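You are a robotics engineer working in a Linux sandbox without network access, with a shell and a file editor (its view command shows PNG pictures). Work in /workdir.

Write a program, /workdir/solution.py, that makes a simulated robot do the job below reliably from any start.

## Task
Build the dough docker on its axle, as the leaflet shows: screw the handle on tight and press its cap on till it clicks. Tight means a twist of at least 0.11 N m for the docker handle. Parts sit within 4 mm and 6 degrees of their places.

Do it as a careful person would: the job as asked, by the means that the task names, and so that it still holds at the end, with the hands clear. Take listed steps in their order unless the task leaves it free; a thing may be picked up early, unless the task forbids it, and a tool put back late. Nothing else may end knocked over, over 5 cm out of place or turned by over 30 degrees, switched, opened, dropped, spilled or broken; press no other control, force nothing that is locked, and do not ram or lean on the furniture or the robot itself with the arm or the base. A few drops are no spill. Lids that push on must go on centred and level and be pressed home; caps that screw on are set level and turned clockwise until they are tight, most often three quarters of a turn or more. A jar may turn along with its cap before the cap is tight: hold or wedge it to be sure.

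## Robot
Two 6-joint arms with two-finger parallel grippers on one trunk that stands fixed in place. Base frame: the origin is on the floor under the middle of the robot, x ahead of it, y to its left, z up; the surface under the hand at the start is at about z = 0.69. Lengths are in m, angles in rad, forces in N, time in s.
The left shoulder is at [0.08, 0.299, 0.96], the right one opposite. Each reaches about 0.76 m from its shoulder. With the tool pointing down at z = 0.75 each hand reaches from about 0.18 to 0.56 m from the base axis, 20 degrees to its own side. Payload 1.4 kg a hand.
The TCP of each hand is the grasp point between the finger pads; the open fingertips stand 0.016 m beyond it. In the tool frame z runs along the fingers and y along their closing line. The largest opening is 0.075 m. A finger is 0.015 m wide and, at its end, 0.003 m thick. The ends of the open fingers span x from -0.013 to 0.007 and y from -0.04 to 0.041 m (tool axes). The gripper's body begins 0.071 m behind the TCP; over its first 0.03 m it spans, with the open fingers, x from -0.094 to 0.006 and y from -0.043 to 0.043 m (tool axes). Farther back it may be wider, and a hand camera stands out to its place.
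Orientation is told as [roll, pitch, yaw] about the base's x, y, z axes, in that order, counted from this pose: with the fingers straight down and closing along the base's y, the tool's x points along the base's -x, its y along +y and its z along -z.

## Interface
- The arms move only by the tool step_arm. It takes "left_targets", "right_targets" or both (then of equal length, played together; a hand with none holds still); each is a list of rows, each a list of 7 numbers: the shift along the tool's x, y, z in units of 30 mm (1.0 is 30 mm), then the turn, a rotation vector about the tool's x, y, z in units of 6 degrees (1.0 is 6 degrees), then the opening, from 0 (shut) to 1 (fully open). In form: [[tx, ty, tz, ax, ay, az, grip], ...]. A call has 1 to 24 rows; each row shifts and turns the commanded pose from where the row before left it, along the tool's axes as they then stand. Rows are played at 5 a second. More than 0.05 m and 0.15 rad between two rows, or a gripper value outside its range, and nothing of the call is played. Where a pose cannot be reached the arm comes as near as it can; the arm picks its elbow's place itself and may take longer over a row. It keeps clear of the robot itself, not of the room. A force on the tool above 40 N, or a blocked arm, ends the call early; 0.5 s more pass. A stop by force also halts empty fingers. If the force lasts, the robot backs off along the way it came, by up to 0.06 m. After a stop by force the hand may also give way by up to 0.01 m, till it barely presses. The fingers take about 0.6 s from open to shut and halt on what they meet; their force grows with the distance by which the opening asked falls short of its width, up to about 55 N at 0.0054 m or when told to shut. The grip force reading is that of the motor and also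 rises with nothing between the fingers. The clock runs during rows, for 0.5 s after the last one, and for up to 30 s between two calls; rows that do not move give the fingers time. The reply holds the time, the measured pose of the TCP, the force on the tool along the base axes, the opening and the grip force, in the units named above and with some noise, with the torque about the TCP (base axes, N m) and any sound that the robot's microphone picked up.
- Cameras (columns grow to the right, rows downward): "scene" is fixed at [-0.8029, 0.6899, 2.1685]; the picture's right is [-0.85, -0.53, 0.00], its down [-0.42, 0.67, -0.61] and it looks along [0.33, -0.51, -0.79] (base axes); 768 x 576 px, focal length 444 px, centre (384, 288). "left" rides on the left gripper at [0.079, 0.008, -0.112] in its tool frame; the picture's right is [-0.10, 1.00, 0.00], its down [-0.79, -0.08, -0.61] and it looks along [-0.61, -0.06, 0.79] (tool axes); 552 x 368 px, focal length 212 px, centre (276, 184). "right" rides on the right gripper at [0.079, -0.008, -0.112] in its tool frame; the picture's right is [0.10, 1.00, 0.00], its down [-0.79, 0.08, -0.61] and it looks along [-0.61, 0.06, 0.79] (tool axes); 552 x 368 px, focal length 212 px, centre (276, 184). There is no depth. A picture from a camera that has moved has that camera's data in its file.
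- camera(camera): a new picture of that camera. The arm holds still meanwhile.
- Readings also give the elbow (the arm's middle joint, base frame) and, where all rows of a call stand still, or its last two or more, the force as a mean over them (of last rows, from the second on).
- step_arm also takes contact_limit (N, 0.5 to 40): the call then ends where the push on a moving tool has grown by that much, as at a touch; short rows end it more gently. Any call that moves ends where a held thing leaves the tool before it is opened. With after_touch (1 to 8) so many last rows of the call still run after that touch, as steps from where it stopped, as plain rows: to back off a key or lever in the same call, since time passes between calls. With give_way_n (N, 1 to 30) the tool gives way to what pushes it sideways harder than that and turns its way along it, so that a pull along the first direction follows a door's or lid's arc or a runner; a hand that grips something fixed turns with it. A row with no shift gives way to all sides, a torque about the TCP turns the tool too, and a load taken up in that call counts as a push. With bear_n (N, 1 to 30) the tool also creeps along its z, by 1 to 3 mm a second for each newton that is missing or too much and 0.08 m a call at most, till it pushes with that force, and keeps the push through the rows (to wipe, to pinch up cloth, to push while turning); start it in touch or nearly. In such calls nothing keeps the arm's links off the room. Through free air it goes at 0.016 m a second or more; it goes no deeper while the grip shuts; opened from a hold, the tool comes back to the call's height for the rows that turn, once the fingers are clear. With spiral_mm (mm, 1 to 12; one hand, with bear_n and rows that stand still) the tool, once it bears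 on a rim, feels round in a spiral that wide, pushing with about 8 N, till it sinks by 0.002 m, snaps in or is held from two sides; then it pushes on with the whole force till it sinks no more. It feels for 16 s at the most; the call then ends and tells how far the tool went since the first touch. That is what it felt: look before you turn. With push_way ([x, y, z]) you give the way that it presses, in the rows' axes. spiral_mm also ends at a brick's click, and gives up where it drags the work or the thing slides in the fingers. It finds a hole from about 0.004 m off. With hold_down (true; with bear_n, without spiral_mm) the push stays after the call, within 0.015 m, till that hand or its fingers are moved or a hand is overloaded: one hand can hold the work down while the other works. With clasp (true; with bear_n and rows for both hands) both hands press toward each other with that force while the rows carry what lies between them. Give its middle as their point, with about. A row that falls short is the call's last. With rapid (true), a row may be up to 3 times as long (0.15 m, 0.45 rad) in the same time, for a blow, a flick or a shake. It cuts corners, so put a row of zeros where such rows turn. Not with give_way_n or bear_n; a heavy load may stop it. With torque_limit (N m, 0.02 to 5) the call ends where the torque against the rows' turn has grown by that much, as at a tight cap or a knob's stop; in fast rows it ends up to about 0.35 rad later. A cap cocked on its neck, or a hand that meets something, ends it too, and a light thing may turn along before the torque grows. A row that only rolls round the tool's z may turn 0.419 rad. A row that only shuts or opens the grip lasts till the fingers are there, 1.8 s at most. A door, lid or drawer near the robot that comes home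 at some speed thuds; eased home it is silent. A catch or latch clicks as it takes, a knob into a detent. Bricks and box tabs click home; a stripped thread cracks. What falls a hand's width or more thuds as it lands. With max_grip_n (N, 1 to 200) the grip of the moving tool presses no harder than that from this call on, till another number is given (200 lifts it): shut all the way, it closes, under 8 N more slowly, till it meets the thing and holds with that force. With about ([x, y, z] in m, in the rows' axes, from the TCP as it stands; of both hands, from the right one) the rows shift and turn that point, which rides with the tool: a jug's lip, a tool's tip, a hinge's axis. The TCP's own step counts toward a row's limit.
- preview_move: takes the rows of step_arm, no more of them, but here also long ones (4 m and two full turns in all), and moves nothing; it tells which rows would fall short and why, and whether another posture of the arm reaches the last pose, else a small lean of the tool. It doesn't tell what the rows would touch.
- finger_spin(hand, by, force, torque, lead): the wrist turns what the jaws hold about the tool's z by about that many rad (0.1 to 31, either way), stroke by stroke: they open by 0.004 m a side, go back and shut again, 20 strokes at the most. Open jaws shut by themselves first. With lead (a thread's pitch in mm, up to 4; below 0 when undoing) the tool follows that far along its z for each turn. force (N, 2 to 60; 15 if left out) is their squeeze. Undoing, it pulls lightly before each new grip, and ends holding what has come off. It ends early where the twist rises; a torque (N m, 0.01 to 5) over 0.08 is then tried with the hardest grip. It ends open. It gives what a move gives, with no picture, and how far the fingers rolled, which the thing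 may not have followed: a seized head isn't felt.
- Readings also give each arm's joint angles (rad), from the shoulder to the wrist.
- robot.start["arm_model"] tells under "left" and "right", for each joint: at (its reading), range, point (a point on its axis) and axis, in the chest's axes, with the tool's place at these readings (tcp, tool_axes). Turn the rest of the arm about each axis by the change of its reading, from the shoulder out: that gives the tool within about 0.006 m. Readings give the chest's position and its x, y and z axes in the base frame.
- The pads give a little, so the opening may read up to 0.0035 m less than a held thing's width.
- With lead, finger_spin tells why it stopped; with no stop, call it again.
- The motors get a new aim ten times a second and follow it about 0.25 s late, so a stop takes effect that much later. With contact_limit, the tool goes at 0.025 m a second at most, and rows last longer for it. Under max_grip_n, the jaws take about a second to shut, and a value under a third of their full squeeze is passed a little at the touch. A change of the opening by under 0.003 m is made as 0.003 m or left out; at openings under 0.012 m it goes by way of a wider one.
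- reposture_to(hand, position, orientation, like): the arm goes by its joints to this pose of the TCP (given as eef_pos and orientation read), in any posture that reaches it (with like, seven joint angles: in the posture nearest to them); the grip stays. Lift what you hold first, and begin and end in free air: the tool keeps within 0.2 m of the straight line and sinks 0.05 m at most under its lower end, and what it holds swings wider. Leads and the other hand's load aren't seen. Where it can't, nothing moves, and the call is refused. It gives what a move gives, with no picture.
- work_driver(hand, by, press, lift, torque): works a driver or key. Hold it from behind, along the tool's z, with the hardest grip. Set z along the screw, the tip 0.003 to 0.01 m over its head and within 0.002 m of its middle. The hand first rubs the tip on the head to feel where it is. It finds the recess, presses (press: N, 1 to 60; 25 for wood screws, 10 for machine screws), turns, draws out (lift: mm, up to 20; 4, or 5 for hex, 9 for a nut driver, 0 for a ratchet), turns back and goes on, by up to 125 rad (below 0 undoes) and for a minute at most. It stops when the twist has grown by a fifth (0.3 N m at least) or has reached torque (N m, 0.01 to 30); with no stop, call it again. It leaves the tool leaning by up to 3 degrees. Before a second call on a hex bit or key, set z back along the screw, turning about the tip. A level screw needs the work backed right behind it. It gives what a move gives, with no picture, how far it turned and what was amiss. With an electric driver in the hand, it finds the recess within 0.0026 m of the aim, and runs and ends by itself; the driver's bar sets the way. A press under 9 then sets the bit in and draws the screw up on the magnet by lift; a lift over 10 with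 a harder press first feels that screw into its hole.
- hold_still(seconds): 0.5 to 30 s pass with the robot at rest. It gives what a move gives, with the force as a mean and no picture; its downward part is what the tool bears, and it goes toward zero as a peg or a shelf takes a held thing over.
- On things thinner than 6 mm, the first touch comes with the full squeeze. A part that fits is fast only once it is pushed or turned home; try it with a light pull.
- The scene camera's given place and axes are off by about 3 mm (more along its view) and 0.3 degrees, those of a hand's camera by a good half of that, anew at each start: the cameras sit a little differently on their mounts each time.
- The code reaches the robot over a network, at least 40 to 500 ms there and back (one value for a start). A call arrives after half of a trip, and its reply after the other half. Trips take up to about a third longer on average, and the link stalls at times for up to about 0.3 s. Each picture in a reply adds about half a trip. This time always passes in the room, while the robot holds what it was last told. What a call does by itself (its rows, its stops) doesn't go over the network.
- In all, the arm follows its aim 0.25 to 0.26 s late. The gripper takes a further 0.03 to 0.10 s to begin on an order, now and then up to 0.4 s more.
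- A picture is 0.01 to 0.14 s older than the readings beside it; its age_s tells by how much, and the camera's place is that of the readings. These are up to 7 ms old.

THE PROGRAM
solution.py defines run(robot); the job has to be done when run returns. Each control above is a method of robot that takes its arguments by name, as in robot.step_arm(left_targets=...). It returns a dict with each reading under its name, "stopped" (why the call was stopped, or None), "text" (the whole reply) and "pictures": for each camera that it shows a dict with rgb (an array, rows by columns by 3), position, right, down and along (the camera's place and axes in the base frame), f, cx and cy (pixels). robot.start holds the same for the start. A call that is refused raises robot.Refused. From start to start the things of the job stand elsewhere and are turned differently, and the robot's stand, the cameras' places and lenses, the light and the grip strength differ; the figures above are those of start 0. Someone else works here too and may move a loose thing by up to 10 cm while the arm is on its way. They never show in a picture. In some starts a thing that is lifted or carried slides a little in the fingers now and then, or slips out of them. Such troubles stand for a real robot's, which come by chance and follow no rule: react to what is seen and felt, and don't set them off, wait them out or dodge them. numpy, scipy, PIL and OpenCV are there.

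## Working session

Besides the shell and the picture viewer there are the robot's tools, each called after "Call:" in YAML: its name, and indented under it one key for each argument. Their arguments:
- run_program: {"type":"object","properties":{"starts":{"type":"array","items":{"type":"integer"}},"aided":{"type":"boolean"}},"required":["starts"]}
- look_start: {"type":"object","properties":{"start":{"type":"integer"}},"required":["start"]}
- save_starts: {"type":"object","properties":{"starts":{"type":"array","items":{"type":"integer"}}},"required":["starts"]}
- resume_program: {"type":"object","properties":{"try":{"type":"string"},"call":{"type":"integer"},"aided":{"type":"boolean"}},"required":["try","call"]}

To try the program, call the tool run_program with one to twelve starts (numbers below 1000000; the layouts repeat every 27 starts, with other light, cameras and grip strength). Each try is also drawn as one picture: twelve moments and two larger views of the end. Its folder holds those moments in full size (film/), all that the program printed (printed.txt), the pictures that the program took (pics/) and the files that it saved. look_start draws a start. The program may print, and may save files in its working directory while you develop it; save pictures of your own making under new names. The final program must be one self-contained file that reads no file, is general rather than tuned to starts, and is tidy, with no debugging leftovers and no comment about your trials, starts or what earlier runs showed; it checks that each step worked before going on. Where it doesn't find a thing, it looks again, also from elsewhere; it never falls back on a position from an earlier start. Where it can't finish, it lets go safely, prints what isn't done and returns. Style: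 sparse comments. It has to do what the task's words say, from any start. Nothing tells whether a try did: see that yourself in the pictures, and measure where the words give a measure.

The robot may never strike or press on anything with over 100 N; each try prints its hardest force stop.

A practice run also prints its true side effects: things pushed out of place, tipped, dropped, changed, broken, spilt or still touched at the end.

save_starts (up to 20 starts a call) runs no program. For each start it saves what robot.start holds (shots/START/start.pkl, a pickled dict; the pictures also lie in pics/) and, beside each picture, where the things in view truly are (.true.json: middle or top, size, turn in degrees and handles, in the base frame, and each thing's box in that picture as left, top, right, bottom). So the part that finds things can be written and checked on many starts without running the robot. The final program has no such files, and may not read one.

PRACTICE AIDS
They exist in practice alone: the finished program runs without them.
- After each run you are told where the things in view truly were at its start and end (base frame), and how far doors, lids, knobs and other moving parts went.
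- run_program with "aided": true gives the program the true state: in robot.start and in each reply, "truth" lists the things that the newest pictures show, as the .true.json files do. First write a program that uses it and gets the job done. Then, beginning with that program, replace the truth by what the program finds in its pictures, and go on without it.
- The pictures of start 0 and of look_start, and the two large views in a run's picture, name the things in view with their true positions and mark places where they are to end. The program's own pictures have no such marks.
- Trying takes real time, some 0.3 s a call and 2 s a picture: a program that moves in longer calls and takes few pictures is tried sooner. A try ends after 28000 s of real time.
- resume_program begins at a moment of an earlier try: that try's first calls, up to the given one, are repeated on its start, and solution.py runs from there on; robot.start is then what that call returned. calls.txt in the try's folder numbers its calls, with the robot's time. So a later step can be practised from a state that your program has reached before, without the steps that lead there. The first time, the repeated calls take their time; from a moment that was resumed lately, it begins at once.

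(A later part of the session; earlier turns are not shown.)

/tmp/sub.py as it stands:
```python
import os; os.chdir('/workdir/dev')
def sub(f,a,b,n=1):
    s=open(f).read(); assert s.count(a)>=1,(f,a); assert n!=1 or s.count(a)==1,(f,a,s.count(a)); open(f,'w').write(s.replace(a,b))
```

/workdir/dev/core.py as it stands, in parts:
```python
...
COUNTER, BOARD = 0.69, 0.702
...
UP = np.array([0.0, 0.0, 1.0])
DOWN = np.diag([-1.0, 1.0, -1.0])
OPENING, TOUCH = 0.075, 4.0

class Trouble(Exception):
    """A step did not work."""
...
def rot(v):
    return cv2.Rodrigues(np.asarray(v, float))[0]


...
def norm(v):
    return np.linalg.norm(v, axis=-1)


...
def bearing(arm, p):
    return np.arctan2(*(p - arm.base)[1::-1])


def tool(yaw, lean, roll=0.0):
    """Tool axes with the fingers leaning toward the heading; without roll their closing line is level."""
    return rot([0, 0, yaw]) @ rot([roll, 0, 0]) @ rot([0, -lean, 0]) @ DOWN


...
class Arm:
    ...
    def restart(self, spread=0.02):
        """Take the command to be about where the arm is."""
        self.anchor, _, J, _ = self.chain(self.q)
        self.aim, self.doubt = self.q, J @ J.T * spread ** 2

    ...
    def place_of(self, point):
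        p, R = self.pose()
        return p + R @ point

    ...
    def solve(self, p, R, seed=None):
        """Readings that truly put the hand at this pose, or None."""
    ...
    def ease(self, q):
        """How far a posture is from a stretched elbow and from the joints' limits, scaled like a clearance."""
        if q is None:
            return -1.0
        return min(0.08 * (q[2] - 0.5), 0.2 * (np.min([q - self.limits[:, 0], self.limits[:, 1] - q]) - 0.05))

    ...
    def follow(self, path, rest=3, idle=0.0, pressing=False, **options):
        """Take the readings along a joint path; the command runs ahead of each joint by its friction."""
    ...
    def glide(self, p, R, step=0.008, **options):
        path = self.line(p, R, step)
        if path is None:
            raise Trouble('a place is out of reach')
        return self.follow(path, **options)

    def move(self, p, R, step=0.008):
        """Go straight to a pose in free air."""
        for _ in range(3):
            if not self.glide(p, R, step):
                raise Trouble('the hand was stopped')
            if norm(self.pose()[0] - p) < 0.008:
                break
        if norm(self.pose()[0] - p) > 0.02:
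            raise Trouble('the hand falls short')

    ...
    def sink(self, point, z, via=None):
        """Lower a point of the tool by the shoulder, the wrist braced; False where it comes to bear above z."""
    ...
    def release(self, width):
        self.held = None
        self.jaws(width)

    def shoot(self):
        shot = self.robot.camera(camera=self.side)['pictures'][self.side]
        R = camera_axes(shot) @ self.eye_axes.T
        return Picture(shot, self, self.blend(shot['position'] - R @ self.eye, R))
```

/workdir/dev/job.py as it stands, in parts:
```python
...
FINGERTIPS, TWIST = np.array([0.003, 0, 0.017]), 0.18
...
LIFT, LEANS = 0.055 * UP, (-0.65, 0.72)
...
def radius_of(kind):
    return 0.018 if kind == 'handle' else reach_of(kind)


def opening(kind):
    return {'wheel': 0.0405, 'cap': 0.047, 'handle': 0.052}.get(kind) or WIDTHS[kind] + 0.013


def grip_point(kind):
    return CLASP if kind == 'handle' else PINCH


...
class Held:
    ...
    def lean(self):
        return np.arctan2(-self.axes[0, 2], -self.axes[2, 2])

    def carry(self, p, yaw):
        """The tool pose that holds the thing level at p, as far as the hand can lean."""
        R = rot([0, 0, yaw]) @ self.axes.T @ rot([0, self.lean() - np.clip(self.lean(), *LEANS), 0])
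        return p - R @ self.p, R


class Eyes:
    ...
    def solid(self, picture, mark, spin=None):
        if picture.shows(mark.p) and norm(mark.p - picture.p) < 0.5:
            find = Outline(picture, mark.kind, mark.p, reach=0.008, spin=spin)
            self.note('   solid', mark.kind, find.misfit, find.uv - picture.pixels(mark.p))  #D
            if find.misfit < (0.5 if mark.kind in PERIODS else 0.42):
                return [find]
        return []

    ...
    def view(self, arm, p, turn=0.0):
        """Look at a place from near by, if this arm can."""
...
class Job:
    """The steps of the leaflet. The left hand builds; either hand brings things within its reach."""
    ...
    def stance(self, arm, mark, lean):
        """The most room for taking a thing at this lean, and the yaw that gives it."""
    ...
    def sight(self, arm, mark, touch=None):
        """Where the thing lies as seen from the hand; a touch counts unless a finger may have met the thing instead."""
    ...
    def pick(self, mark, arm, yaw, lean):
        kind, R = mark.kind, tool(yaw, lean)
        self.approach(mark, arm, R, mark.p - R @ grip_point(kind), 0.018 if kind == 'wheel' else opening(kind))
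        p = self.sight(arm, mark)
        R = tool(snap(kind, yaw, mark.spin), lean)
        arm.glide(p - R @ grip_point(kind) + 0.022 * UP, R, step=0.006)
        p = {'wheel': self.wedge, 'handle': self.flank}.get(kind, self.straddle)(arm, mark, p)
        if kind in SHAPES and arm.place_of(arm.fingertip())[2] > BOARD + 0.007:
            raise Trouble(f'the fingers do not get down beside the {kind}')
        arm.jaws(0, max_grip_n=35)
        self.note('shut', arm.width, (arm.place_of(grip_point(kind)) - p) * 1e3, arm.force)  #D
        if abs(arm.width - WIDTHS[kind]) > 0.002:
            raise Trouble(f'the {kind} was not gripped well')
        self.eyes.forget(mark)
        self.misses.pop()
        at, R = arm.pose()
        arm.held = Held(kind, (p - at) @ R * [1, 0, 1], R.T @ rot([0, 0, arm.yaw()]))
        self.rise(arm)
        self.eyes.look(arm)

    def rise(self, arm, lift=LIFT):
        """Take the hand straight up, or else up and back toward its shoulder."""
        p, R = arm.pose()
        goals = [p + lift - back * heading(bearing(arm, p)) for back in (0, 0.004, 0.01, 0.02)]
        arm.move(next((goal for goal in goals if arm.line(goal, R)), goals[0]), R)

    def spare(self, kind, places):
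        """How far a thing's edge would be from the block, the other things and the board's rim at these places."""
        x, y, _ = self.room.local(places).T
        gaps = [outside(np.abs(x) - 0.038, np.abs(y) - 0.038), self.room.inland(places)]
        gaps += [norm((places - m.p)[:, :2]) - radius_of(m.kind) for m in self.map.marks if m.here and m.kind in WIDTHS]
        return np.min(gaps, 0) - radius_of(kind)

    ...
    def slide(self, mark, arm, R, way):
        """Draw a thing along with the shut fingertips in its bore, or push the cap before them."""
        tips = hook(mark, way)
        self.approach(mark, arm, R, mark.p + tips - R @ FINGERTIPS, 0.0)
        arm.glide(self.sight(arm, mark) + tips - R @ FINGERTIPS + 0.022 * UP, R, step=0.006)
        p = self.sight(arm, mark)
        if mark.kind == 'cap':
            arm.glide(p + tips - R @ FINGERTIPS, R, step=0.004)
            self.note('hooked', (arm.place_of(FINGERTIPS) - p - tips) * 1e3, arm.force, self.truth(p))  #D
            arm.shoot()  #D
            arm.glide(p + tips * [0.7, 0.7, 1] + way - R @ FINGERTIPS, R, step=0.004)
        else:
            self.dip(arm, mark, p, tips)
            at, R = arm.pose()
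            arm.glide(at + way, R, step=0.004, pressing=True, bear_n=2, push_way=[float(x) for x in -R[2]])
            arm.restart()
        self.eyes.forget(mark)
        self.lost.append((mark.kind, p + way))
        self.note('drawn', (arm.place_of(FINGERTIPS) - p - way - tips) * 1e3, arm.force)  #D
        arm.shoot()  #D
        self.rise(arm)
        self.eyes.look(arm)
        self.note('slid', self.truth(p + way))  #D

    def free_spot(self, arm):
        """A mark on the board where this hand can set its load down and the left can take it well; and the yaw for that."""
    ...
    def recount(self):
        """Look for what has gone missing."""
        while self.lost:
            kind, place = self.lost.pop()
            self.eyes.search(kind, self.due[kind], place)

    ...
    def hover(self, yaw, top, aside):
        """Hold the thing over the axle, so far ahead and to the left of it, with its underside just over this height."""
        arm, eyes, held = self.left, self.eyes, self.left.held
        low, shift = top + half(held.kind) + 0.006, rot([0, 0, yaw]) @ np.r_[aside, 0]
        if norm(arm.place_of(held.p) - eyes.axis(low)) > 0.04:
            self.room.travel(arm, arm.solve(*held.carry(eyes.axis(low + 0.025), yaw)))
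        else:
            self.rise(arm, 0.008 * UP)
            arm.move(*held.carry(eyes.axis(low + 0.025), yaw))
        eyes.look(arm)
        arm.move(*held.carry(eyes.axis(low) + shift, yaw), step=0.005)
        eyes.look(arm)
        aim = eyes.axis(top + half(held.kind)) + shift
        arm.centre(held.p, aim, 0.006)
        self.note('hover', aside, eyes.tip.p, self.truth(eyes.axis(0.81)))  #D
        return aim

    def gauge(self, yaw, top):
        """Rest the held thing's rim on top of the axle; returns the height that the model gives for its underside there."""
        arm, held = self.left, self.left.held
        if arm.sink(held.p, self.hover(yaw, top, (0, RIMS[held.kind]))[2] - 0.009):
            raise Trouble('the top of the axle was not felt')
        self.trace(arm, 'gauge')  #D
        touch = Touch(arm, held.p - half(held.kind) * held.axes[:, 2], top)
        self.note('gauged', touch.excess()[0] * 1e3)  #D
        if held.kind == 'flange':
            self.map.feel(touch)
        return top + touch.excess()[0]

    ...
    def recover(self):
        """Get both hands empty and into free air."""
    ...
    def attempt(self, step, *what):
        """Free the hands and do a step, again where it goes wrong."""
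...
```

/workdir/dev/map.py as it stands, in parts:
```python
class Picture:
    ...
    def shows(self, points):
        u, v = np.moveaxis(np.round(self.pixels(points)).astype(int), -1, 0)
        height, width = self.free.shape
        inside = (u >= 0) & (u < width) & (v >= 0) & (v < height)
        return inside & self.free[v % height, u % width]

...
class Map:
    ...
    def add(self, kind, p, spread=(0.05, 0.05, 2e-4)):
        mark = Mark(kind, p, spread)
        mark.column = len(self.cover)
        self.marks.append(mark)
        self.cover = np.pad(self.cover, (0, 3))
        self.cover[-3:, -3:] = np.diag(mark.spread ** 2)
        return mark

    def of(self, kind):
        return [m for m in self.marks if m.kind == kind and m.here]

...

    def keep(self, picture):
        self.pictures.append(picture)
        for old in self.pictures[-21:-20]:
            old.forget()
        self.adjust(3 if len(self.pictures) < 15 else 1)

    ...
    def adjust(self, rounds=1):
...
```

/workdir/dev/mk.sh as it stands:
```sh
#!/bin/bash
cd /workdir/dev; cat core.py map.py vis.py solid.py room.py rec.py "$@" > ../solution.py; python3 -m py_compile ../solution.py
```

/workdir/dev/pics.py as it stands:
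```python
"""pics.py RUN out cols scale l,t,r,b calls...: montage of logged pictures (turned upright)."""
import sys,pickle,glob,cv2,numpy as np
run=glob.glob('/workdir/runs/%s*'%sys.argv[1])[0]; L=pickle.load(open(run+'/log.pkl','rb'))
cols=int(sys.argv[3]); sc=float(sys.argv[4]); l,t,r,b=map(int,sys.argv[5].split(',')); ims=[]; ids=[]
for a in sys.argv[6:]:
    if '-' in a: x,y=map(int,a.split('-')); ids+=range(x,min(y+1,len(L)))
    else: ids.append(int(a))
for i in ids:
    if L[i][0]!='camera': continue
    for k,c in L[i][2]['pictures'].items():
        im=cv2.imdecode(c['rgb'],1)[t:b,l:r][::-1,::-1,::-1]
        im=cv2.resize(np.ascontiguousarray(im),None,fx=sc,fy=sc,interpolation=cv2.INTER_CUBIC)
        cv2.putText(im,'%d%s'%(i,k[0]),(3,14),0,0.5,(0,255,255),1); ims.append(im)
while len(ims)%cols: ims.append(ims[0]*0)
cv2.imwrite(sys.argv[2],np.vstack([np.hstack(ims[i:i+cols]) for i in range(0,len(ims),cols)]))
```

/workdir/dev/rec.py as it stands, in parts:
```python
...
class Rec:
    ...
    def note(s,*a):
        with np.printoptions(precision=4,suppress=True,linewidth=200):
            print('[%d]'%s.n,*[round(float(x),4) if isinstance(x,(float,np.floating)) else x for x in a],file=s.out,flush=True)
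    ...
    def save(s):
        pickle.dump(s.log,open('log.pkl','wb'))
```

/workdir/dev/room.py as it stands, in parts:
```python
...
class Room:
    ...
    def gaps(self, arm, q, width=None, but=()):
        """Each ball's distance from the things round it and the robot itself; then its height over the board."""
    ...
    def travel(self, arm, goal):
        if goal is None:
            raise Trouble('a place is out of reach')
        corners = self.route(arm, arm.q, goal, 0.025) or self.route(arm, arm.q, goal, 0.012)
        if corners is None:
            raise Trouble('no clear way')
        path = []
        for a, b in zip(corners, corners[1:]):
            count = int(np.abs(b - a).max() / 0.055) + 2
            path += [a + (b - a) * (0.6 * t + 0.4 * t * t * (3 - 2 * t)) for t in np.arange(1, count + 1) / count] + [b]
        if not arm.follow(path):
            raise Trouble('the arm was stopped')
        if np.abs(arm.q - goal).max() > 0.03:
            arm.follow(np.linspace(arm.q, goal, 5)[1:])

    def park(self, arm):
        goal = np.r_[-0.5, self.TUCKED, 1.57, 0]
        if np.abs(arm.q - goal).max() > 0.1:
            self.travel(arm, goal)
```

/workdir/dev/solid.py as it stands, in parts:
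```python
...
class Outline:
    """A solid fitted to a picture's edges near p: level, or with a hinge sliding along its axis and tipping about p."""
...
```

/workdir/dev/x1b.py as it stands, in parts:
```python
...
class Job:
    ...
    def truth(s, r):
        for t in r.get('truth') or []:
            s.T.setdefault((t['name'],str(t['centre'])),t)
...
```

```bash
cd /workdir && PYTHONPATH=/tmp python3 - <<'E'
from sub import *
sub('core.py',"OPENING, TOUCH = 0.075, 4.0","OPENING, TOUCH, BUMP = 0.075, 4.0, 10.0")
sub('core.py',"""            if not self.glide(p, R, step):
                raise Trouble('the hand was stopped')""","""            if not self.glide(p, R, step) or norm(self.force) > BUMP:
                raise Trouble('the hand was stopped')""")
sub('room.py',"""        path = []
        for a, b in zip(corners, corners[1:]):""","""        path = [arm.q]
        for a, b in zip(corners, corners[1:]):""")
sub('room.py',"""        if not arm.follow(path):
            raise Trouble('the arm was stopped')
""","""        if not arm.follow(path[1:]) or norm(arm.force) > BUMP:
            arm.restart()
            arm.follow(path[np.argmin(norm(path - arm.q))::-1][:10])
            raise Trouble('the arm met something')
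""")
sub('job.py',"""        arm.glide(p - R @ grip_point(kind) + 0.022 * UP, R, step=0.006)""","""        arm.move(p - R @ grip_point(kind) + 0.022 * UP, R, step=0.006)""")
sub('job.py',"""        arm.glide(self.sight(arm, mark) + tips - R @ FINGERTIPS + 0.022 * UP, R, step=0.006)""","""        arm.move(self.sight(arm, mark) + tips - R @ FINGERTIPS + 0.022 * UP, R, step=0.006)""")
sub('map.py',"""    def keep(self, picture):""","""    def loosen(self, mark):
        \"\"\"Let a mark find its place anew.\"\"\"
        mark.prior, mark.hits = mark.p.copy(), 0
        for picture in self.pictures:
            picture.seen = [seen for seen in picture.seen if seen[0] is not mark]
        self.adjust()

    def keep(self, picture):""")
sub('job.py',"""        if picture.shows(mark.p) and norm(mark.p - picture.p) < 0.5:
            find = Outline(picture, mark.kind, mark.p, reach=0.008, spin=spin)
""","""        shown = picture.shows(mark.p) and norm(mark.p - picture.p) < 0.5
        for reach in (0.008, 0.025)[:shown * (1 if mark.hits else 2)]:
            find = Outline(picture, mark.kind, mark.p, mark.up, reach, spin)
""")
sub('job.py',"""                return aim
        raise Trouble(f'the {arm.held.kind} does not go on')""","""                return aim
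        self.map.loosen(self.eyes.tip)
        raise Trouble(f'the {arm.held.kind} does not go on')""")
sub('job.py',"""            raise Trouble('the top of the axle was not felt')""","""            self.map.loosen(self.eyes.tip)
            raise Trouble('the top of the axle was not felt')""")
E
cat > dev/x9.py <<'E'


def run(robot):
    global LEANS
    robot = Rec(robot)
    job = Job(robot); eyes = job.eyes
    try:
        job.attempt(eyes.survey)
        job.lost += [(kind, eyes.tip.p) for kind in job.due]; job.recount()
        LEANS = (-0.8, 0.75)
        spots = []
        def upset(kind):
            gap, arm, yaw, mark = max(((*job.stance(a, m, 0.7)[:1], a, job.stance(a, m, 0.7)[1], m) for a in job.arms for m in job.map.of(kind)), key=lambda t: t[0])
            job.pick(mark, arm, yaw, 0.7)
            held = arm.held
            held.axes = held.axes @ rot([0, -np.pi / 2, 0])
            job.note('lean', held.lean())
            spot, yaw = job.free_spot(arm)
            high = 0.0126 if kind == 'handle' else radius_of(kind)
            p = np.r_[spot.p[:2], BOARD + high]
            job.room.park(job.arms[arm is job.left])
            job.room.travel(arm, arm.solve(*held.carry(p + LIFT, yaw)))
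            arm.shoot()
            arm.glide(*held.carry(p + (0.04 if kind == 'handle' else 0.01) * UP, yaw), step=0.006)
            if kind != 'handle':
                arm.sink(held.p, p[2] - 0.01)
            at = arm.place_of(held.p)
            arm.release(opening(kind)); job.rise(arm); arm.shoot()
            job.note('UPSET', kind, at, job.truth(at))
            m = job.map.add('wheel', np.r_[at[:2], 0.7065], (1e-4, 1e-4, 1e-4)); m.failures = 99
            spots.append(m)
        for kind in ('spacer', 'flange', 'cap', 'handle'):
            try:
                job.recover(); upset(kind)
            except Trouble as t:
                job.note('TROUBLE', t)
        job.recover()
        for m in spots: m.here = False
        for m in spots:
            for turn in (0.4, -0.4, 1.1, -1.1):
                any(eyes.view(arm, m.p, turn) for arm in sorted(job.arms, key=lambda a: norm(m.p - a.base)))
                job.note('VIEW', job.truth(m.p))
    except Exception:
        import traceback; robot.note(traceback.format_exc())
    robot.note('END'); robot.save(); print(' ' * 2500)
E
dev/mk.sh job.py x9.py
```

```text
(no output)
```

Call:
run_program:
  starts: [2,3,4,7]
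  aided: true

```text
start 2: the program ran to its end; ended at 156 s after 60 calls; force stops 0; side effects: dd flange2 is still touched; picture: runs/032_start2/film.png
truly, at the start (base frame, m): end flange middle [0.354, 0.075, 0.706], turned -90.0 degrees; pin wheel middle [0.399, 0.238, 0.706], turned -7.0 degrees; spacer ring middle [0.569, -0.07, 0.706], turned -56.0 degrees; pin wheel middle [0.572, 0.115, 0.706], turned -24.0 degrees; spacer ring middle [0.559, -0.14, 0.706], turned -22.0 degrees; pin wheel middle [0.376, 0.319, 0.706], turned -63.0 degrees; spacer ring middle [0.574, -0.21, 0.706], turned 12.0 degrees; pin wheel middle [0.552, 0.406, 0.706], turned -74.0 degrees; spacer ring middle [0.516, -0.061, 0.706], turned 167.0 degrees; pin wheel middle [0.484, 0.265, 0.706], turned 63.0 degrees; spacer ring middle [0.479, -0.15, 0.706], turned 80.0 degrees; pin wheel middle [0.449, 0.423, 0.706], turned 23.0 degrees; spacer ring middle [0.494, -0.22, 0.706], turned 114.0 degrees; pin wheel middle [0.283, 0.163, 0.706], turned -143.0 degrees; end flange middle [0.354, -0.005, 0.706], turned 148.0 degrees; docker handle middle [0.534, -0.285, 0.737], turned -90.0 degrees
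truly, at the end (base frame, m): end flange middle [0.354, 0.075, 0.706], turned -90.0 degrees; pin wheel middle [0.399, 0.238, 0.706], turned -7.0 degrees; spacer ring middle [0.569, -0.07, 0.706], turned -56.0 degrees; pin wheel middle [0.572, 0.115, 0.706], turned -24.0 degrees; spacer ring middle [0.559, -0.14, 0.706], turned -22.0 degrees; spacer ring middle [0.574, -0.21, 0.706], turned 12.0 degrees; spacer ring middle [0.516, -0.061, 0.706], turned 167.0 degrees; spacer ring middle [0.422, -0.201, 0.706], turned 81.0 degrees; spacer ring middle [0.494, -0.22, 0.706], turned 114.0 degrees; end flange middle [0.354, -0.005, 0.759], turned 148.0 degrees; docker handle middle [0.534, -0.285, 0.737], turned -90.0 degrees; docker axle middle [0.459, 0.04, 0.81], turned -90.0 degrees; long wooden board middle [0.459, 0.04, 0.718], turned -90.0 degrees; docker leaflet middle [0.764, 0.039, 0.823], turned -89.0 degrees

start 3: the program ran to its end; ended at 147 s after 52 calls; force stops 0; side effects: dd spacer2 is still touched; picture: runs/032_start3/film.png
truly, at the start (base frame, m): end flange middle [0.354, 0.175, 0.706], turned -90.0 degrees; pin wheel middle [0.594, 0.201, 0.706], turned 29.0 degrees; spacer ring middle [0.569, 0.03, 0.706], turned -56.0 degrees; pin wheel middle [0.621, 0.337, 0.706], turned -3.0 degrees; spacer ring middle [0.559, -0.04, 0.706], turned -22.0 degrees; pin wheel middle [0.473, 0.51, 0.706], turned -71.0 degrees; spacer ring middle [0.574, -0.11, 0.706], turned 12.0 degrees; pin wheel middle [0.501, 0.248, 0.706], turned 39.0 degrees; spacer ring middle [0.493, 0.062, 0.706], turned 125.0 degrees; pin wheel middle [0.484, 0.365, 0.706], turned 63.0 degrees; spacer ring middle [0.479, -0.05, 0.706], turned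 80.0 degrees; pin wheel middle [0.348, 0.414, 0.706], turned 39.0 degrees; spacer ring middle [0.494, -0.12, 0.706], turned 114.0 degrees; pin wheel middle [0.383, 0.321, 0.706], turned -69.0 degrees; end flange middle [0.354, 0.095, 0.706], turned 148.0 degrees; docker handle middle [0.534, -0.185, 0.737], turned -90.0 degrees
truly, at the end (base frame, m): end flange middle [0.354, 0.175, 0.706], turned -90.0 degrees; pin wheel middle [0.594, 0.201, 0.706], turned 29.0 degrees; spacer ring middle [0.569, 0.03, 0.706], turned -56.0 degrees; pin wheel middle [0.621, 0.337, 0.706], turned -3.0 degrees; spacer ring middle [0.561, -0.039, 0.76], turned -23.0 degrees; pin wheel middle [0.473, 0.51, 0.706], turned -71.0 degrees; spacer ring middle [0.574, -0.11, 0.706], turned 12.0 degrees; pin wheel middle [0.501, 0.248, 0.706], turned 39.0 degrees; spacer ring middle [0.493, 0.062, 0.706], turned 125.0 degrees; pin wheel middle [0.484, 0.365, 0.706], turned 63.0 degrees; spacer ring middle [0.479, -0.05, 0.706], turned 80.0 degrees; pin wheel middle [0.348, 0.414, 0.706], turned 39.0 degrees; spacer ring middle [0.494, -0.12, 0.706], turned 114.0 degrees; pin wheel middle [0.383, 0.321, 0.706], turned -69.0 degrees; end flange middle [0.354, 0.095, 0.706], turned 148.0 degrees; docker handle middle [0.534, -0.185, 0.737], turned -90.0 degrees

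start 4: the program ran to its end; ended at 147 s after 58 calls; force stops 0; side effects: dd spacer4 is still touched; picture: runs/032_start4/film.png
truly, at the start (base frame, m): end flange middle [0.354, 0.025, 0.706], turned -90.0 degrees; pin wheel middle [0.376, 0.34, 0.706], turned -77.0 degrees; spacer ring middle [0.569, -0.12, 0.706], turned -56.0 degrees; pin wheel middle [0.644, 0.349, 0.706], turned -43.0 degrees; spacer ring middle [0.559, -0.19, 0.706], turned -22.0 degrees; pin wheel middle [0.368, 0.256, 0.706], turned -155.0 degrees; spacer ring middle [0.574, -0.26, 0.706], turned 12.0 degrees; pin wheel middle [0.293, 0.057, 0.706], turned 93.0 degrees; spacer ring middle [0.461, -0.132, 0.706], turned 150.0 degrees; pin wheel middle [0.484, 0.215, 0.706], turned 63.0 degrees; spacer ring middle [0.479, -0.2, 0.706], turned 80.0 degrees; pin wheel middle [0.322, 0.154, 0.706], turned 64.0 degrees; spacer ring middle [0.494, -0.27, 0.706], turned 114.0 degrees; pin wheel middle [0.574, 0.068, 0.706], turned 17.0 degrees; end flange middle [0.354, -0.055, 0.706], turned 148.0 degrees; docker handle middle [0.534, -0.335, 0.737], turned -90.0 degrees
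truly, at the end (base frame, m): end flange middle [0.354, 0.025, 0.706], turned -90.0 degrees; pin wheel middle [0.376, 0.34, 0.706], turned -77.0 degrees; spacer ring middle [0.569, -0.12, 0.706], turned -56.0 degrees; pin wheel middle [0.644, 0.349, 0.706], turned -43.0 degrees; spacer ring middle [0.559, -0.19, 0.706], turned -22.0 degrees; pin wheel middle [0.368, 0.256, 0.706], turned -155.0 degrees; spacer ring middle [0.574, -0.26, 0.706], turned 12.0 degrees; pin wheel middle [0.293, 0.057, 0.706], turned 93.0 degrees; spacer ring middle [0.46, -0.135, 0.758], turned 149.0 degrees; pin wheel middle [0.484, 0.215, 0.706], turned 63.0 degrees; spacer ring middle [0.479, -0.2, 0.706], turned 80.0 degrees; pin wheel middle [0.322, 0.154, 0.706], turned 64.0 degrees; spacer ring middle [0.494, -0.27, 0.706], turned 114.0 degrees; pin wheel middle [0.574, 0.068, 0.706], turned 17.0 degrees; end flange middle [0.354, -0.055, 0.706], turned 148.0 degrees; docker handle middle [0.534, -0.335, 0.737], turned -90.0 degrees

start 7: the program ran to its end; ended at 152 s after 56 calls; force stops 0; side effects: dd spacer5 is still touched; picture: runs/032_start7/film.png
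truly, at the start (base frame, m): end flange middle [0.354, 0.075, 0.706], turned -90.0 degrees; pin wheel middle [0.573, 0.093, 0.706], turned 40.0 degrees; spacer ring middle [0.569, -0.07, 0.706], turned -56.0 degrees; pin wheel middle [0.455, 0.143, 0.706], turned -145.0 degrees; spacer ring middle [0.559, -0.14, 0.706], turned -22.0 degrees; pin wheel middle [0.364, 0.193, 0.706], turned -3.0 degrees; spacer ring middle [0.574, -0.21, 0.706], turned 12.0 degrees; pin wheel middle [0.56, 0.377, 0.706], turned 159.0 degrees; spacer ring middle [0.538, -0.02, 0.706], turned 17.0 degrees; pin wheel middle [0.478, 0.233, 0.706], turned -24.0 degrees; spacer ring middle [0.479, -0.15, 0.706], turned 80.0 degrees; pin wheel middle [0.326, 0.288, 0.706], turned 90.0 degrees; spacer ring middle [0.494, -0.22, 0.706], turned 114.0 degrees; pin wheel middle [0.425, 0.381, 0.706], turned 108.0 degrees; end flange middle [0.354, -0.005, 0.706], turned 148.0 degrees; docker handle middle [0.534, -0.285, 0.737], turned -90.0 degrees
truly, at the end (base frame, m): spacer ring middle [0.569, -0.07, 0.706], turned -56.0 degrees; spacer ring middle [0.559, -0.14, 0.706], turned -22.0 degrees; spacer ring middle [0.574, -0.21, 0.706], turned 12.0 degrees; pin wheel middle [0.56, 0.377, 0.706], turned 159.0 degrees; spacer ring middle [0.538, -0.02, 0.706], turned 17.0 degrees; spacer ring middle [0.481, -0.147, 0.759], turned 78.0 degrees; spacer ring middle [0.494, -0.22, 0.706], turned 114.0 degrees; pin wheel middle [0.425, 0.381, 0.706], turned 108.0 degrees; docker handle middle [0.534, -0.285, 0.737], turned -90.0 degrees; handle cap middle [0.488, -0.056, 0.708], turned 135.0 degrees; docker axle middle [0.459, 0.04, 0.81], turned -90.0 degrees; long wooden board middle [0.459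, 0.04, 0.718], turned -90.0 degrees; docker leaflet middle [0.771, 0.058, 0.823], turned -90.0 degrees; long blue board middle [0.665, 0.015, 0.492], turned -90.0 degrees
```

```bash
cd /workdir; for s in 2 3; do tail -22 runs/032_start$s/notes.txt | cut -c1-200; done
```

```text
[60]    solid block 0.4648 [0.3 0.6]
[60]    solid handle 0.2867 [0.7 0.7]
[60] look left 2 2 1.3262
[60] lean -0.9037
[60] TROUBLE no free place to set a thing down
[60] TROUBLE no free place to set a thing down
[60] TROUBLE no free place to set a thing down
[60] Traceback (most recent call last):
  File "solution.py", line 2100, in run
    job.recover()
    ~~~~~~~~~~~^^
  File "solution.py", line 1979, in recover
    self.put(arm)
    ~~~~~~~~^^^^^
  File "solution.py", line 1730, in put
    mark, yaw = self.free_spot(arm)
                ~~~~~~~~~~~~~~^^^^^
  File "solution.py", line 1724, in free_spot
    raise Trouble('no free place to set a thing down')
<run_path>.Trouble: no free place to set a thing down

[60] END
[52]    solid handle 0.3712 [1.4 2.2]
[52] look left 5 5 1.274
[52] lean -0.9125
[52] TROUBLE no free place to set a thing down
[52] TROUBLE no free place to set a thing down
[52] TROUBLE no free place to set a thing down
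[52] TROUBLE no free place to set a thing down
[52] Traceback (most recent call last):
  File "solution.py", line 2100, in run
    job.recover()
    ~~~~~~~~~~~^^
  File "solution.py", line 1979, in recover
    self.put(arm)
    ~~~~~~~~^^^^^
  File "solution.py", line 1730, in put
    mark, yaw = self.free_spot(arm)
                ~~~~~~~~~~~~~~^^^^^
  File "solution.py", line 1724, in free_spot
    raise Trouble('no free place to set a thing down')
<run_path>.Trouble: no free place to set a thing down

[52] END
```

```bash
cd /workdir && PYTHONPATH=/tmp python3 - <<'E'
from sub import *
sub('x9.py',"""            spot, yaw = job.free_spot(arm)
            high = 0.0126 if kind == 'handle' else radius_of(kind)
            p = np.r_[spot.p[:2], BOARD + high]
""","""            high = 0.0126 if kind == 'handle' else radius_of(kind)
            dice = np.random.default_rng(int(1e4 * abs(arm.q[0])))
            for _ in range(3000):
                p = np.r_[job.room.block.p[:2] + dice.uniform(-1, 1, 2) * [0.13, 0.3], BOARD + high]
                yaw = bearing(arm, p) + dice.uniform(-1.3, 1.3)
                if job.spare(kind, p[None])[0] < 0.035: continue
                if kind == 'handle': held.axes = tool(0, 0.3).T if False else held.axes
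                qs = [arm.solve(*held.carry(p + k * LIFT + (kind == 'handle') * 0.03 * UP, yaw)) for k in (0, 1)]
                if all(arm.ease(q) > 0.012 and job.room.gaps(arm, q, but=['arm'])[0].min() > 0.02 for q in qs): break
            else:
                raise RuntimeError('no spot')
""")
sub('x9.py',"LEANS = (-0.8, 0.75)","LEANS = (-0.78, 0.75)")
E
dev/mk.sh job.py x9.py
```

```text
(no output)
```

Call:
run_program:
  starts: [2,3,4,7]
  aided: true

```text
start 2: the program ran to its end; ended at 209 s after 84 calls; force stops 0; side effects: dd cap is still touched; picture: runs/033_start2/film.png
truly, at the start (base frame, m): end flange middle [0.354, 0.075, 0.706], turned -90.0 degrees; pin wheel middle [0.399, 0.238, 0.706], turned -7.0 degrees; spacer ring middle [0.569, -0.07, 0.706], turned -56.0 degrees; pin wheel middle [0.572, 0.115, 0.706], turned -24.0 degrees; spacer ring middle [0.559, -0.14, 0.706], turned -22.0 degrees; pin wheel middle [0.376, 0.319, 0.706], turned -63.0 degrees; spacer ring middle [0.574, -0.21, 0.706], turned 12.0 degrees; pin wheel middle [0.552, 0.406, 0.706], turned -74.0 degrees; spacer ring middle [0.516, -0.061, 0.706], turned 167.0 degrees; pin wheel middle [0.484, 0.265, 0.706], turned 63.0 degrees; spacer ring middle [0.479, -0.15, 0.706], turned 80.0 degrees; pin wheel middle [0.449, 0.423, 0.706], turned 23.0 degrees; spacer ring middle [0.494, -0.22, 0.706], turned 114.0 degrees; pin wheel middle [0.283, 0.163, 0.706], turned -143.0 degrees; end flange middle [0.354, -0.005, 0.706], turned 148.0 degrees; docker handle middle [0.534, -0.285, 0.737], turned -90.0 degrees
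truly, at the end (base frame, m): end flange middle [0.354, 0.075, 0.706], turned -90.0 degrees; pin wheel middle [0.396, 0.237, 0.706], turned -3.0 degrees; spacer ring middle [0.569, -0.07, 0.706], turned -56.0 degrees; spacer ring middle [0.559, -0.14, 0.706], turned -22.0 degrees; spacer ring middle [0.574, -0.21, 0.706], turned 12.0 degrees; spacer ring middle [0.516, -0.061, 0.706], turned 167.0 degrees; pin wheel middle [0.484, 0.265, 0.706], turned 63.0 degrees; spacer ring middle [0.494, -0.22, 0.706], turned 114.0 degrees; end flange middle [0.354, -0.005, 0.706], turned 148.0 degrees; docker handle middle [0.534, -0.285, 0.737], turned -90.0 degrees; handle cap middle [0.427, -0.104, 0.764], turned -177.0 degrees; long wooden board middle [0.459, 0.04, 0.718], turned -90.0 degrees; docker leaflet middle [0.764, 0.039, 0.823], turned -89.0 degrees

start 3: the program ran to its end; ended at 442 s after 155 calls; force stops 0; side effects: none; picture: runs/033_start3/film.png
truly, at the start (base frame, m): end flange middle [0.354, 0.175, 0.706], turned -90.0 degrees; pin wheel middle [0.594, 0.201, 0.706], turned 29.0 degrees; spacer ring middle [0.569, 0.03, 0.706], turned -56.0 degrees; pin wheel middle [0.621, 0.337, 0.706], turned -3.0 degrees; spacer ring middle [0.559, -0.04, 0.706], turned -22.0 degrees; pin wheel middle [0.473, 0.51, 0.706], turned -71.0 degrees; spacer ring middle [0.574, -0.11, 0.706], turned 12.0 degrees; pin wheel middle [0.501, 0.248, 0.706], turned 39.0 degrees; spacer ring middle [0.493, 0.062, 0.706], turned 125.0 degrees; pin wheel middle [0.484, 0.365, 0.706], turned 63.0 degrees; spacer ring middle [0.479, -0.05, 0.706], turned 80.0 degrees; pin wheel middle [0.348, 0.414, 0.706], turned 39.0 degrees; spacer ring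 middle [0.494, -0.12, 0.706], turned 114.0 degrees; pin wheel middle [0.383, 0.321, 0.706], turned -69.0 degrees; end flange middle [0.354, 0.095, 0.706], turned 148.0 degrees; docker handle middle [0.534, -0.185, 0.737], turned -90.0 degrees
truly, at the end (base frame, m): end flange middle [0.347, 0.24, 0.721], turned -29.0 degrees; pin wheel middle [0.594, 0.201, 0.706], turned 29.0 degrees; spacer ring middle [0.569, 0.03, 0.706], turned -56.0 degrees; pin wheel middle [0.621, 0.337, 0.706], turned -3.0 degrees; spacer ring middle [0.62, 0.021, 0.706], turned -60.0 degrees; pin wheel middle [0.473, 0.51, 0.706], turned -71.0 degrees; spacer ring middle [0.574, -0.11, 0.706], turned 12.0 degrees; pin wheel middle [0.501, 0.248, 0.706], turned 39.0 degrees; spacer ring middle [0.493, 0.062, 0.706], turned 125.0 degrees; pin wheel middle [0.484, 0.365, 0.706], turned 63.0 degrees; spacer ring middle [0.479, -0.05, 0.706], turned 80.0 degrees; pin wheel middle [0.348, 0.414, 0.706], turned 39.0 degrees; spacer ring middle [0.494, -0.12, 0.706], turned 114.0 degrees; pin wheel middle [0.383, 0.321, 0.706], turned -63.0 degrees; end flange middle [0.354, 0.095, 0.706], turned 148.0 degrees; docker handle middle [0.416, -0.107, 0.715], turned -135.0 degrees

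start 4: the program ran to its end; ended at 202 s after 79 calls; force stops 0; side effects: dd flange2 is still touched; picture: runs/033_start4/film.png
truly, at the start (base frame, m): end flange middle [0.354, 0.025, 0.706], turned -90.0 degrees; pin wheel middle [0.376, 0.34, 0.706], turned -77.0 degrees; spacer ring middle [0.569, -0.12, 0.706], turned -56.0 degrees; pin wheel middle [0.644, 0.349, 0.706], turned -43.0 degrees; spacer ring middle [0.559, -0.19, 0.706], turned -22.0 degrees; pin wheel middle [0.368, 0.256, 0.706], turned -155.0 degrees; spacer ring middle [0.574, -0.26, 0.706], turned 12.0 degrees; pin wheel middle [0.293, 0.057, 0.706], turned 93.0 degrees; spacer ring middle [0.461, -0.132, 0.706], turned 150.0 degrees; pin wheel middle [0.484, 0.215, 0.706], turned 63.0 degrees; spacer ring middle [0.479, -0.2, 0.706], turned 80.0 degrees; pin wheel middle [0.322, 0.154, 0.706], turned 64.0 degrees; spacer ring middle [0.494, -0.27, 0.706], turned 114.0 degrees; pin wheel middle [0.574, 0.068, 0.706], turned 17.0 degrees; end flange middle [0.354, -0.055, 0.706], turned 148.0 degrees; docker handle middle [0.534, -0.335, 0.737], turned -90.0 degrees
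truly, at the end (base frame, m): end flange middle [0.354, 0.025, 0.706], turned -90.0 degrees; pin wheel middle [0.376, 0.34, 0.706], turned -77.0 degrees; spacer ring middle [0.569, -0.12, 0.706], turned -56.0 degrees; pin wheel middle [0.644, 0.349, 0.706], turned -43.0 degrees; spacer ring middle [0.559, -0.19, 0.706], turned -22.0 degrees; pin wheel middle [0.368, 0.256, 0.706], turned -155.0 degrees; spacer ring middle [0.574, -0.26, 0.706], turned 12.0 degrees; spacer ring middle [0.333, -0.27, 0.714], turned 137.0 degrees; pin wheel middle [0.484, 0.215, 0.706], turned 63.0 degrees; spacer ring middle [0.479, -0.2, 0.706], turned 80.0 degrees; spacer ring middle [0.494, -0.27, 0.706], turned 114.0 degrees; pin wheel middle [0.574, 0.068, 0.706], turned 17.0 degrees; end flange middle [0.35, -0.055, 0.758], turned 147.0 degrees; docker handle middle [0.534, -0.335, 0.737], turned -90.0 degrees; handle cap middle [0.37, -0.145, 0.708], turned -19.0 degrees; docker axle middle [0.459, -0.01, 0.81], turned -90.0 degrees

start 7: the program ran to its end; ended at 494 s after 172 calls; force stops 0; side effects: none; picture: runs/033_start7/film.png
truly, at the start (base frame, m): end flange middle [0.354, 0.075, 0.706], turned -90.0 degrees; pin wheel middle [0.573, 0.093, 0.706], turned 40.0 degrees; spacer ring middle [0.569, -0.07, 0.706], turned -56.0 degrees; pin wheel middle [0.455, 0.143, 0.706], turned -145.0 degrees; spacer ring middle [0.559, -0.14, 0.706], turned -22.0 degrees; pin wheel middle [0.364, 0.193, 0.706], turned -3.0 degrees; spacer ring middle [0.574, -0.21, 0.706], turned 12.0 degrees; pin wheel middle [0.56, 0.377, 0.706], turned 159.0 degrees; spacer ring middle [0.538, -0.02, 0.706], turned 17.0 degrees; pin wheel middle [0.478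, 0.233, 0.706], turned -24.0 degrees; spacer ring middle [0.479, -0.15, 0.706], turned 80.0 degrees; pin wheel middle [0.326, 0.288, 0.706], turned 90.0 degrees; spacer ring middle [0.494, -0.22, 0.706], turned 114.0 degrees; pin wheel middle [0.425, 0.381, 0.706], turned 108.0 degrees; end flange middle [0.354, -0.005, 0.706], turned 148.0 degrees; docker handle middle [0.534, -0.285, 0.737], turned -90.0 degrees
truly, at the end (base frame, m): end flange middle [0.328, 0.088, 0.721], turned 165.0 degrees; pin wheel middle [0.573, 0.093, 0.706], turned 40.0 degrees; spacer ring middle [0.569, -0.07, 0.706], turned -56.0 degrees; pin wheel middle [0.455, 0.143, 0.706], turned -145.0 degrees; spacer ring middle [0.559, -0.14, 0.706], turned -22.0 degrees; pin wheel middle [0.364, 0.193, 0.706], turned -3.0 degrees; spacer ring middle [0.574, -0.21, 0.706], turned 12.0 degrees; pin wheel middle [0.56, 0.377, 0.706], turned 159.0 degrees; spacer ring middle [0.58, 0.035, 0.706], turned 7.0 degrees; spacer ring middle [0.494, -0.22, 0.706], turned 114.0 degrees; pin wheel middle [0.425, 0.381, 0.706], turned 108.0 degrees; end flange middle [0.359, -0.005, 0.706], turned 148.0 degrees; docker handle middle [0.396, -0.107, 0.715], turned -175.0 degrees; handle cap middle [0.348, -0.23, 0.708], turned 28.0 degrees; docker axle middle [0.459, 0.04, 0.81], turned -90.0 degrees; long wooden board middle [0.459, 0.04, 0.718], turned -90.0 degrees
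```

```bash
cd /workdir; for s in 2 3 4 7; do echo == $s; grep "UPSET\|VIEW\|TROUBLE\|Error\| new \|lean" runs/033_start$s/notes.txt | cut -c1-150; done
```

```text
== 2
[7]    new wheel [0.3585 0.3227 0.7065] 0.3596
[7]    new wheel [0.3819 0.2442 0.7065] 0.4022
[7]    new wheel [0.4261 0.4261 0.7065] 0.4262
[7]    new wheel [0.461  0.2735 0.7065] 0.4844
[7]    new wheel [0.5214 0.411  0.7065] 0.5328
[7]    new flange [0.3407 0.0842 0.7065] 0.5024
[9]    new wheel [0.5545 0.1316 0.7065] 0.5651
[11]    new wheel [0.2788 0.1731 0.7065] 0.393
[13]    new cap [ 0.4312 -0.0961  0.708 ] 0.5812
[13]    new spacer [ 0.5174 -0.0548  0.706 ] 0.4418
[13]    new spacer [ 0.4818 -0.1434  0.706 ] 0.4343
[13]    new spacer [ 0.5698 -0.0632  0.706 ] 0.3938
[13]    new spacer [ 0.5605 -0.1327  0.706 ] 0.4394
[15]    new flange [ 0.3583 -0.0026  0.7065] 0.5168
[17]    new spacer [ 0.4992 -0.2145  0.706 ] 0.3748
[20]    new wheel [ 0.5677 -0.0544  0.7065] 0.6368
[25]    new spacer [ 0.5811 -0.1984  0.706 ] 0.4633
[61] lean -0.9052
[70] UPSET spacer [0.3621 0.1528 0.7234] TRUE ring d=[2.1 0.8 9.4] yaw 145.0 tilt 90
[73] TROUBLE the flange is not where it was
[84] lean -0.8955
    raise RuntimeError('no spot')
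RuntimeError: no spot
== 3
[5]    new wheel [0.3446 0.4207 0.7065] 0.3211
[5]    new wheel [0.3756 0.327  0.7065] 0.2865
[5]    new flange [0.3415 0.1854 0.7065] 0.5442
[5]    new wheel [0.4766 0.3677 0.7065] 0.3829
[5]    new flange [0.3382 0.108  0.7065] 0.5717
[5]    new wheel [0.4723 0.5128 0.7065] 0.403
[5]    new wheel [0.4881 0.252  0.7065] 0.4497
[5]    new spacer [0.4709 0.0742 0.706 ] 0.6231
[7]    new wheel [0.5829 0.2067 0.7065] 0.4919
[7]    new wheel [0.6161 0.3399 0.7065] 0.4367
[9]    new cap [0.4329 0.001  0.708 ] 0.5988
[11]    new spacer [ 0.4712 -0.0434  0.706 ] 0.5136
[11]    new spacer [0.5588 0.0355 0.706 ] 0.4549
[11]    new spacer [ 0.549  -0.0328  0.706 ] 0.5564
[11]    new spacer [ 0.4853 -0.1112  0.706 ] 0.5902
[15]    new spacer [ 0.5665 -0.1027  0.706 ] 0.5573
[48] lean -0.8857
[49] TROUBLE the spacer slipped out of the fingers
[61] lean -0.9049
[70] UPSET flange [0.338  0.2436 0.725 ] TRUE flange d=[-9.   3.6  4. ] yaw -29.0 tilt 90
[83] lean -0.8981
[92] UPSET cap [0.3318 0.0182 0.7277] TRUE flange d=[-22.2 -76.8  21.7] yaw 148.0 tilt 0
[112] lean -0.8599
[119] UPSET handle [ 0.4136 -0.1036  0.7534] TRUE handle d=[-2.4  3.4 38.4] yaw -135.0 tilt 91
[123]    new spacer [0.621  0.0247 0.706 ] 0.6093
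[123] VIEW TRUE flange d=[ -9.    3.6 -14.5] yaw -29.0 tilt 90
[125] VIEW TRUE flange d=[ -9.    3.6 -14.5] yaw -29.0 tilt 90
[128] VIEW TRUE flange d=[ -9.    3.6 -14.5] yaw -29.0 tilt 90
[131] VIEW TRUE flange d=[ -9.    3.6 -14.5] yaw -29.0 tilt 90
[134] VIEW TRUE flange d=[-22.2 -76.8   0.5] yaw 148.0 tilt 0
[136]    new cap [0.3199 0.0007 0.708 ] 0.598
[136] VIEW TRUE flange d=[-22.2 -76.8   0.5] yaw 148.0 tilt 0
[139] VIEW TRUE flange d=[-22.2 -76.8   0.5] yaw 148.0 tilt 0
[142] VIEW TRUE flange d=[-22.2 -76.8   0.5] yaw 148.0 tilt 0
[147] VIEW TRUE handle d=[-2.4  3.4 -8.5] yaw -135.0 tilt 91
[149] VIEW TRUE handle d=[-2.4  3.4 -8.5] yaw -135.0 tilt 91
[152] VIEW TRUE handle d=[-2.4  3.4 -8.5] yaw -135.0 tilt 91
[155] VIEW TRUE handle d=[-2.4  3.4 -8.5] yaw -135.0 tilt 91
== 4
[7]    new wheel [0.3698 0.3364 0.7065] 0.3119
[7]    new wheel [0.3594 0.2526 0.7065] 0.364
[7]    new wheel [0.4732 0.2092 0.7065] 0.5144
[9]    new wheel [0.6361 0.3432 0.7065] 0.5228
[9]    new wheel [0.5568 0.068  0.7065] 0.5576
[11]    new wheel [0.315  0.1533 0.7065] 0.4388
[11]    new wheel [0.2832 0.0568 0.7065] 0.4797
[11]    new flange [ 0.3401 -0.0547  0.7065] 0.5874
[13]    new spacer [ 0.4524 -0.1331  0.706 ] 0.5751
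[13]    new spacer [ 0.4688 -0.2006  0.706 ] 0.554
[15]    new flange [0.3501 0.0241 0.7065] 0.4825
[15]    new cap [ 0.3712 -0.1528  0.708 ] 0.4624
[17]    new spacer [ 0.563  -0.1222  0.706 ] 0.5262
[17]    new spacer [ 0.5532 -0.1919  0.706 ] 0.432
[17]    new spacer [ 0.4871 -0.2706  0.706 ] 0.5559
[23]    new spacer [ 0.5837 -0.265   0.706 ] 0.3234
[56] lean -0.9007
[65] UPSET spacer [ 0.3369 -0.2795  0.7203] TRUE ring d=[ 3.9 -9.5  6.3] yaw 137.0 tilt 90
[79] lean -0.9042
    raise RuntimeError('no spot')
RuntimeError: no spot
== 7
[6]    new wheel [0.3288 0.2843 0.7065] 0.2627
[6]    new wheel [0.4279 0.3782 0.7065] 0.3038
[6]    new wheel [0.3678 0.188  0.7065] 0.3539
[6]    new wheel [0.4828 0.2289 0.7065] 0.3556
[6]    new flange [0.3574 0.0696 0.7065] 0.426
[6]    new wheel [0.4605 0.1371 0.7065] 0.4029
[6]    new wheel [0.564  0.3746 0.7065] 0.4254
[8]    new wheel [0.5754 0.0855 0.7065] 0.3766
[12]    new cap [ 0.4859 -0.0565  0.708 ] 0.5792
[12]    new spacer [ 0.5343 -0.0213  0.706 ] 0.6167
[12]    new spacer [ 0.4763 -0.1507  0.706 ] 0.4727
[12]    new spacer [ 0.5663 -0.0709  0.706 ] 0.4132
[12]    new spacer [ 0.5566 -0.1409  0.706 ] 0.4003
[14]    new flange [ 0.3536 -0.0056  0.7065] 0.402
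[16]    new spacer [ 0.4921 -0.219   0.706 ] 0.4045
[24]    new spacer [ 0.5697 -0.2114  0.706 ] 0.4559
[49] lean -0.8929
[59] UPSET spacer [0.4175 0.3009 0.7185] TRUE ring d=[-1.5 -1.1  4.5] yaw 160.0 tilt 90
[71] lean -0.9037
[80] UPSET flange [0.326  0.087  0.7229] TRUE flange d=[-2.  -1.   1.9] yaw 165.0 tilt 90
[97] lean -0.8963
[105] UPSET cap [ 0.3289 -0.2172  0.7238] TRUE cap d=[-19.1  12.8  15.8] yaw 28.0 tilt 180
[119] lean -0.8646
[126] UPSET handle [ 0.3472 -0.1142  0.754 ] TRUE handle d=[-48.8  -7.2  39. ] yaw -175.0 tilt 91
[130]    new spacer [0.576  0.0342 0.706 ] 0.5327
[130] VIEW TRUE ring d=[-1.5 -1.1 -7.5] yaw 160.0 tilt 90
[132] VIEW TRUE ring d=[-1.5 -1.1 -7.5] yaw 160.0 tilt 90
[135] VIEW TRUE ring d=[-1.5 -1.1 -7.5] yaw 160.0 tilt 90
[138] VIEW TRUE ring d=[-1.5 -1.1 -7.5] yaw 160.0 tilt 90
[141] VIEW TRUE flange d=[ -2.   -1.  -14.5] yaw 165.0 tilt 90
[143] VIEW TRUE flange d=[ -2.   -1.  -14.5] yaw 165.0 tilt 90
[146] VIEW TRUE flange d=[ -2.   -1.  -14.5] yaw 165.0 tilt 90
[149] VIEW TRUE flange d=[ -2.   -1.  -14.5] yaw 165.0 tilt 90
[153]    new cap [ 0.3461 -0.2308  0.708 ] 0.5083
[153] VIEW TRUE cap d=[-19.1  12.8  -1.5] yaw 28.0 tilt 180
[155] VIEW TRUE cap d=[-19.1  12.8  -1.5] yaw 28.0 tilt 180
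[158] VIEW TRUE cap d=[-19.1  12.8  -1.5] yaw 28.0 tilt 180
[161] VIEW TRUE cap d=[-19.1  12.8  -1.5] yaw 28.0 tilt 180
[164] VIEW TRUE handle d=[-48.8  -7.2  -8.5] yaw -175.0 tilt 91
[166]    new spacer [0.4215 0.3112 0.706 ] 0.614
[166] VIEW TRUE handle d=[-48.8  -7.2  -8.5] yaw -175.0 tilt 91
[169] VIEW TRUE handle d=[-48.8  -7.2  -8.5] yaw -175.0 tilt 91
[172] VIEW TRUE handle d=[-48.8  -7.2  -8.5] yaw -175.0 tilt 91
```

```bash
cd /workdir; python3 dev/pics.py 033_start7 /tmp/v149.png 3 1.1 0,0,552,300 130 135 141 146 153 158 164 166 169;  python3 dev/pics.py 033_start3 /tmp/v150.png 3 1.1 0,0,552,300 123 128 134 136 139 147 149 152 155
```

```text
(no output)
```

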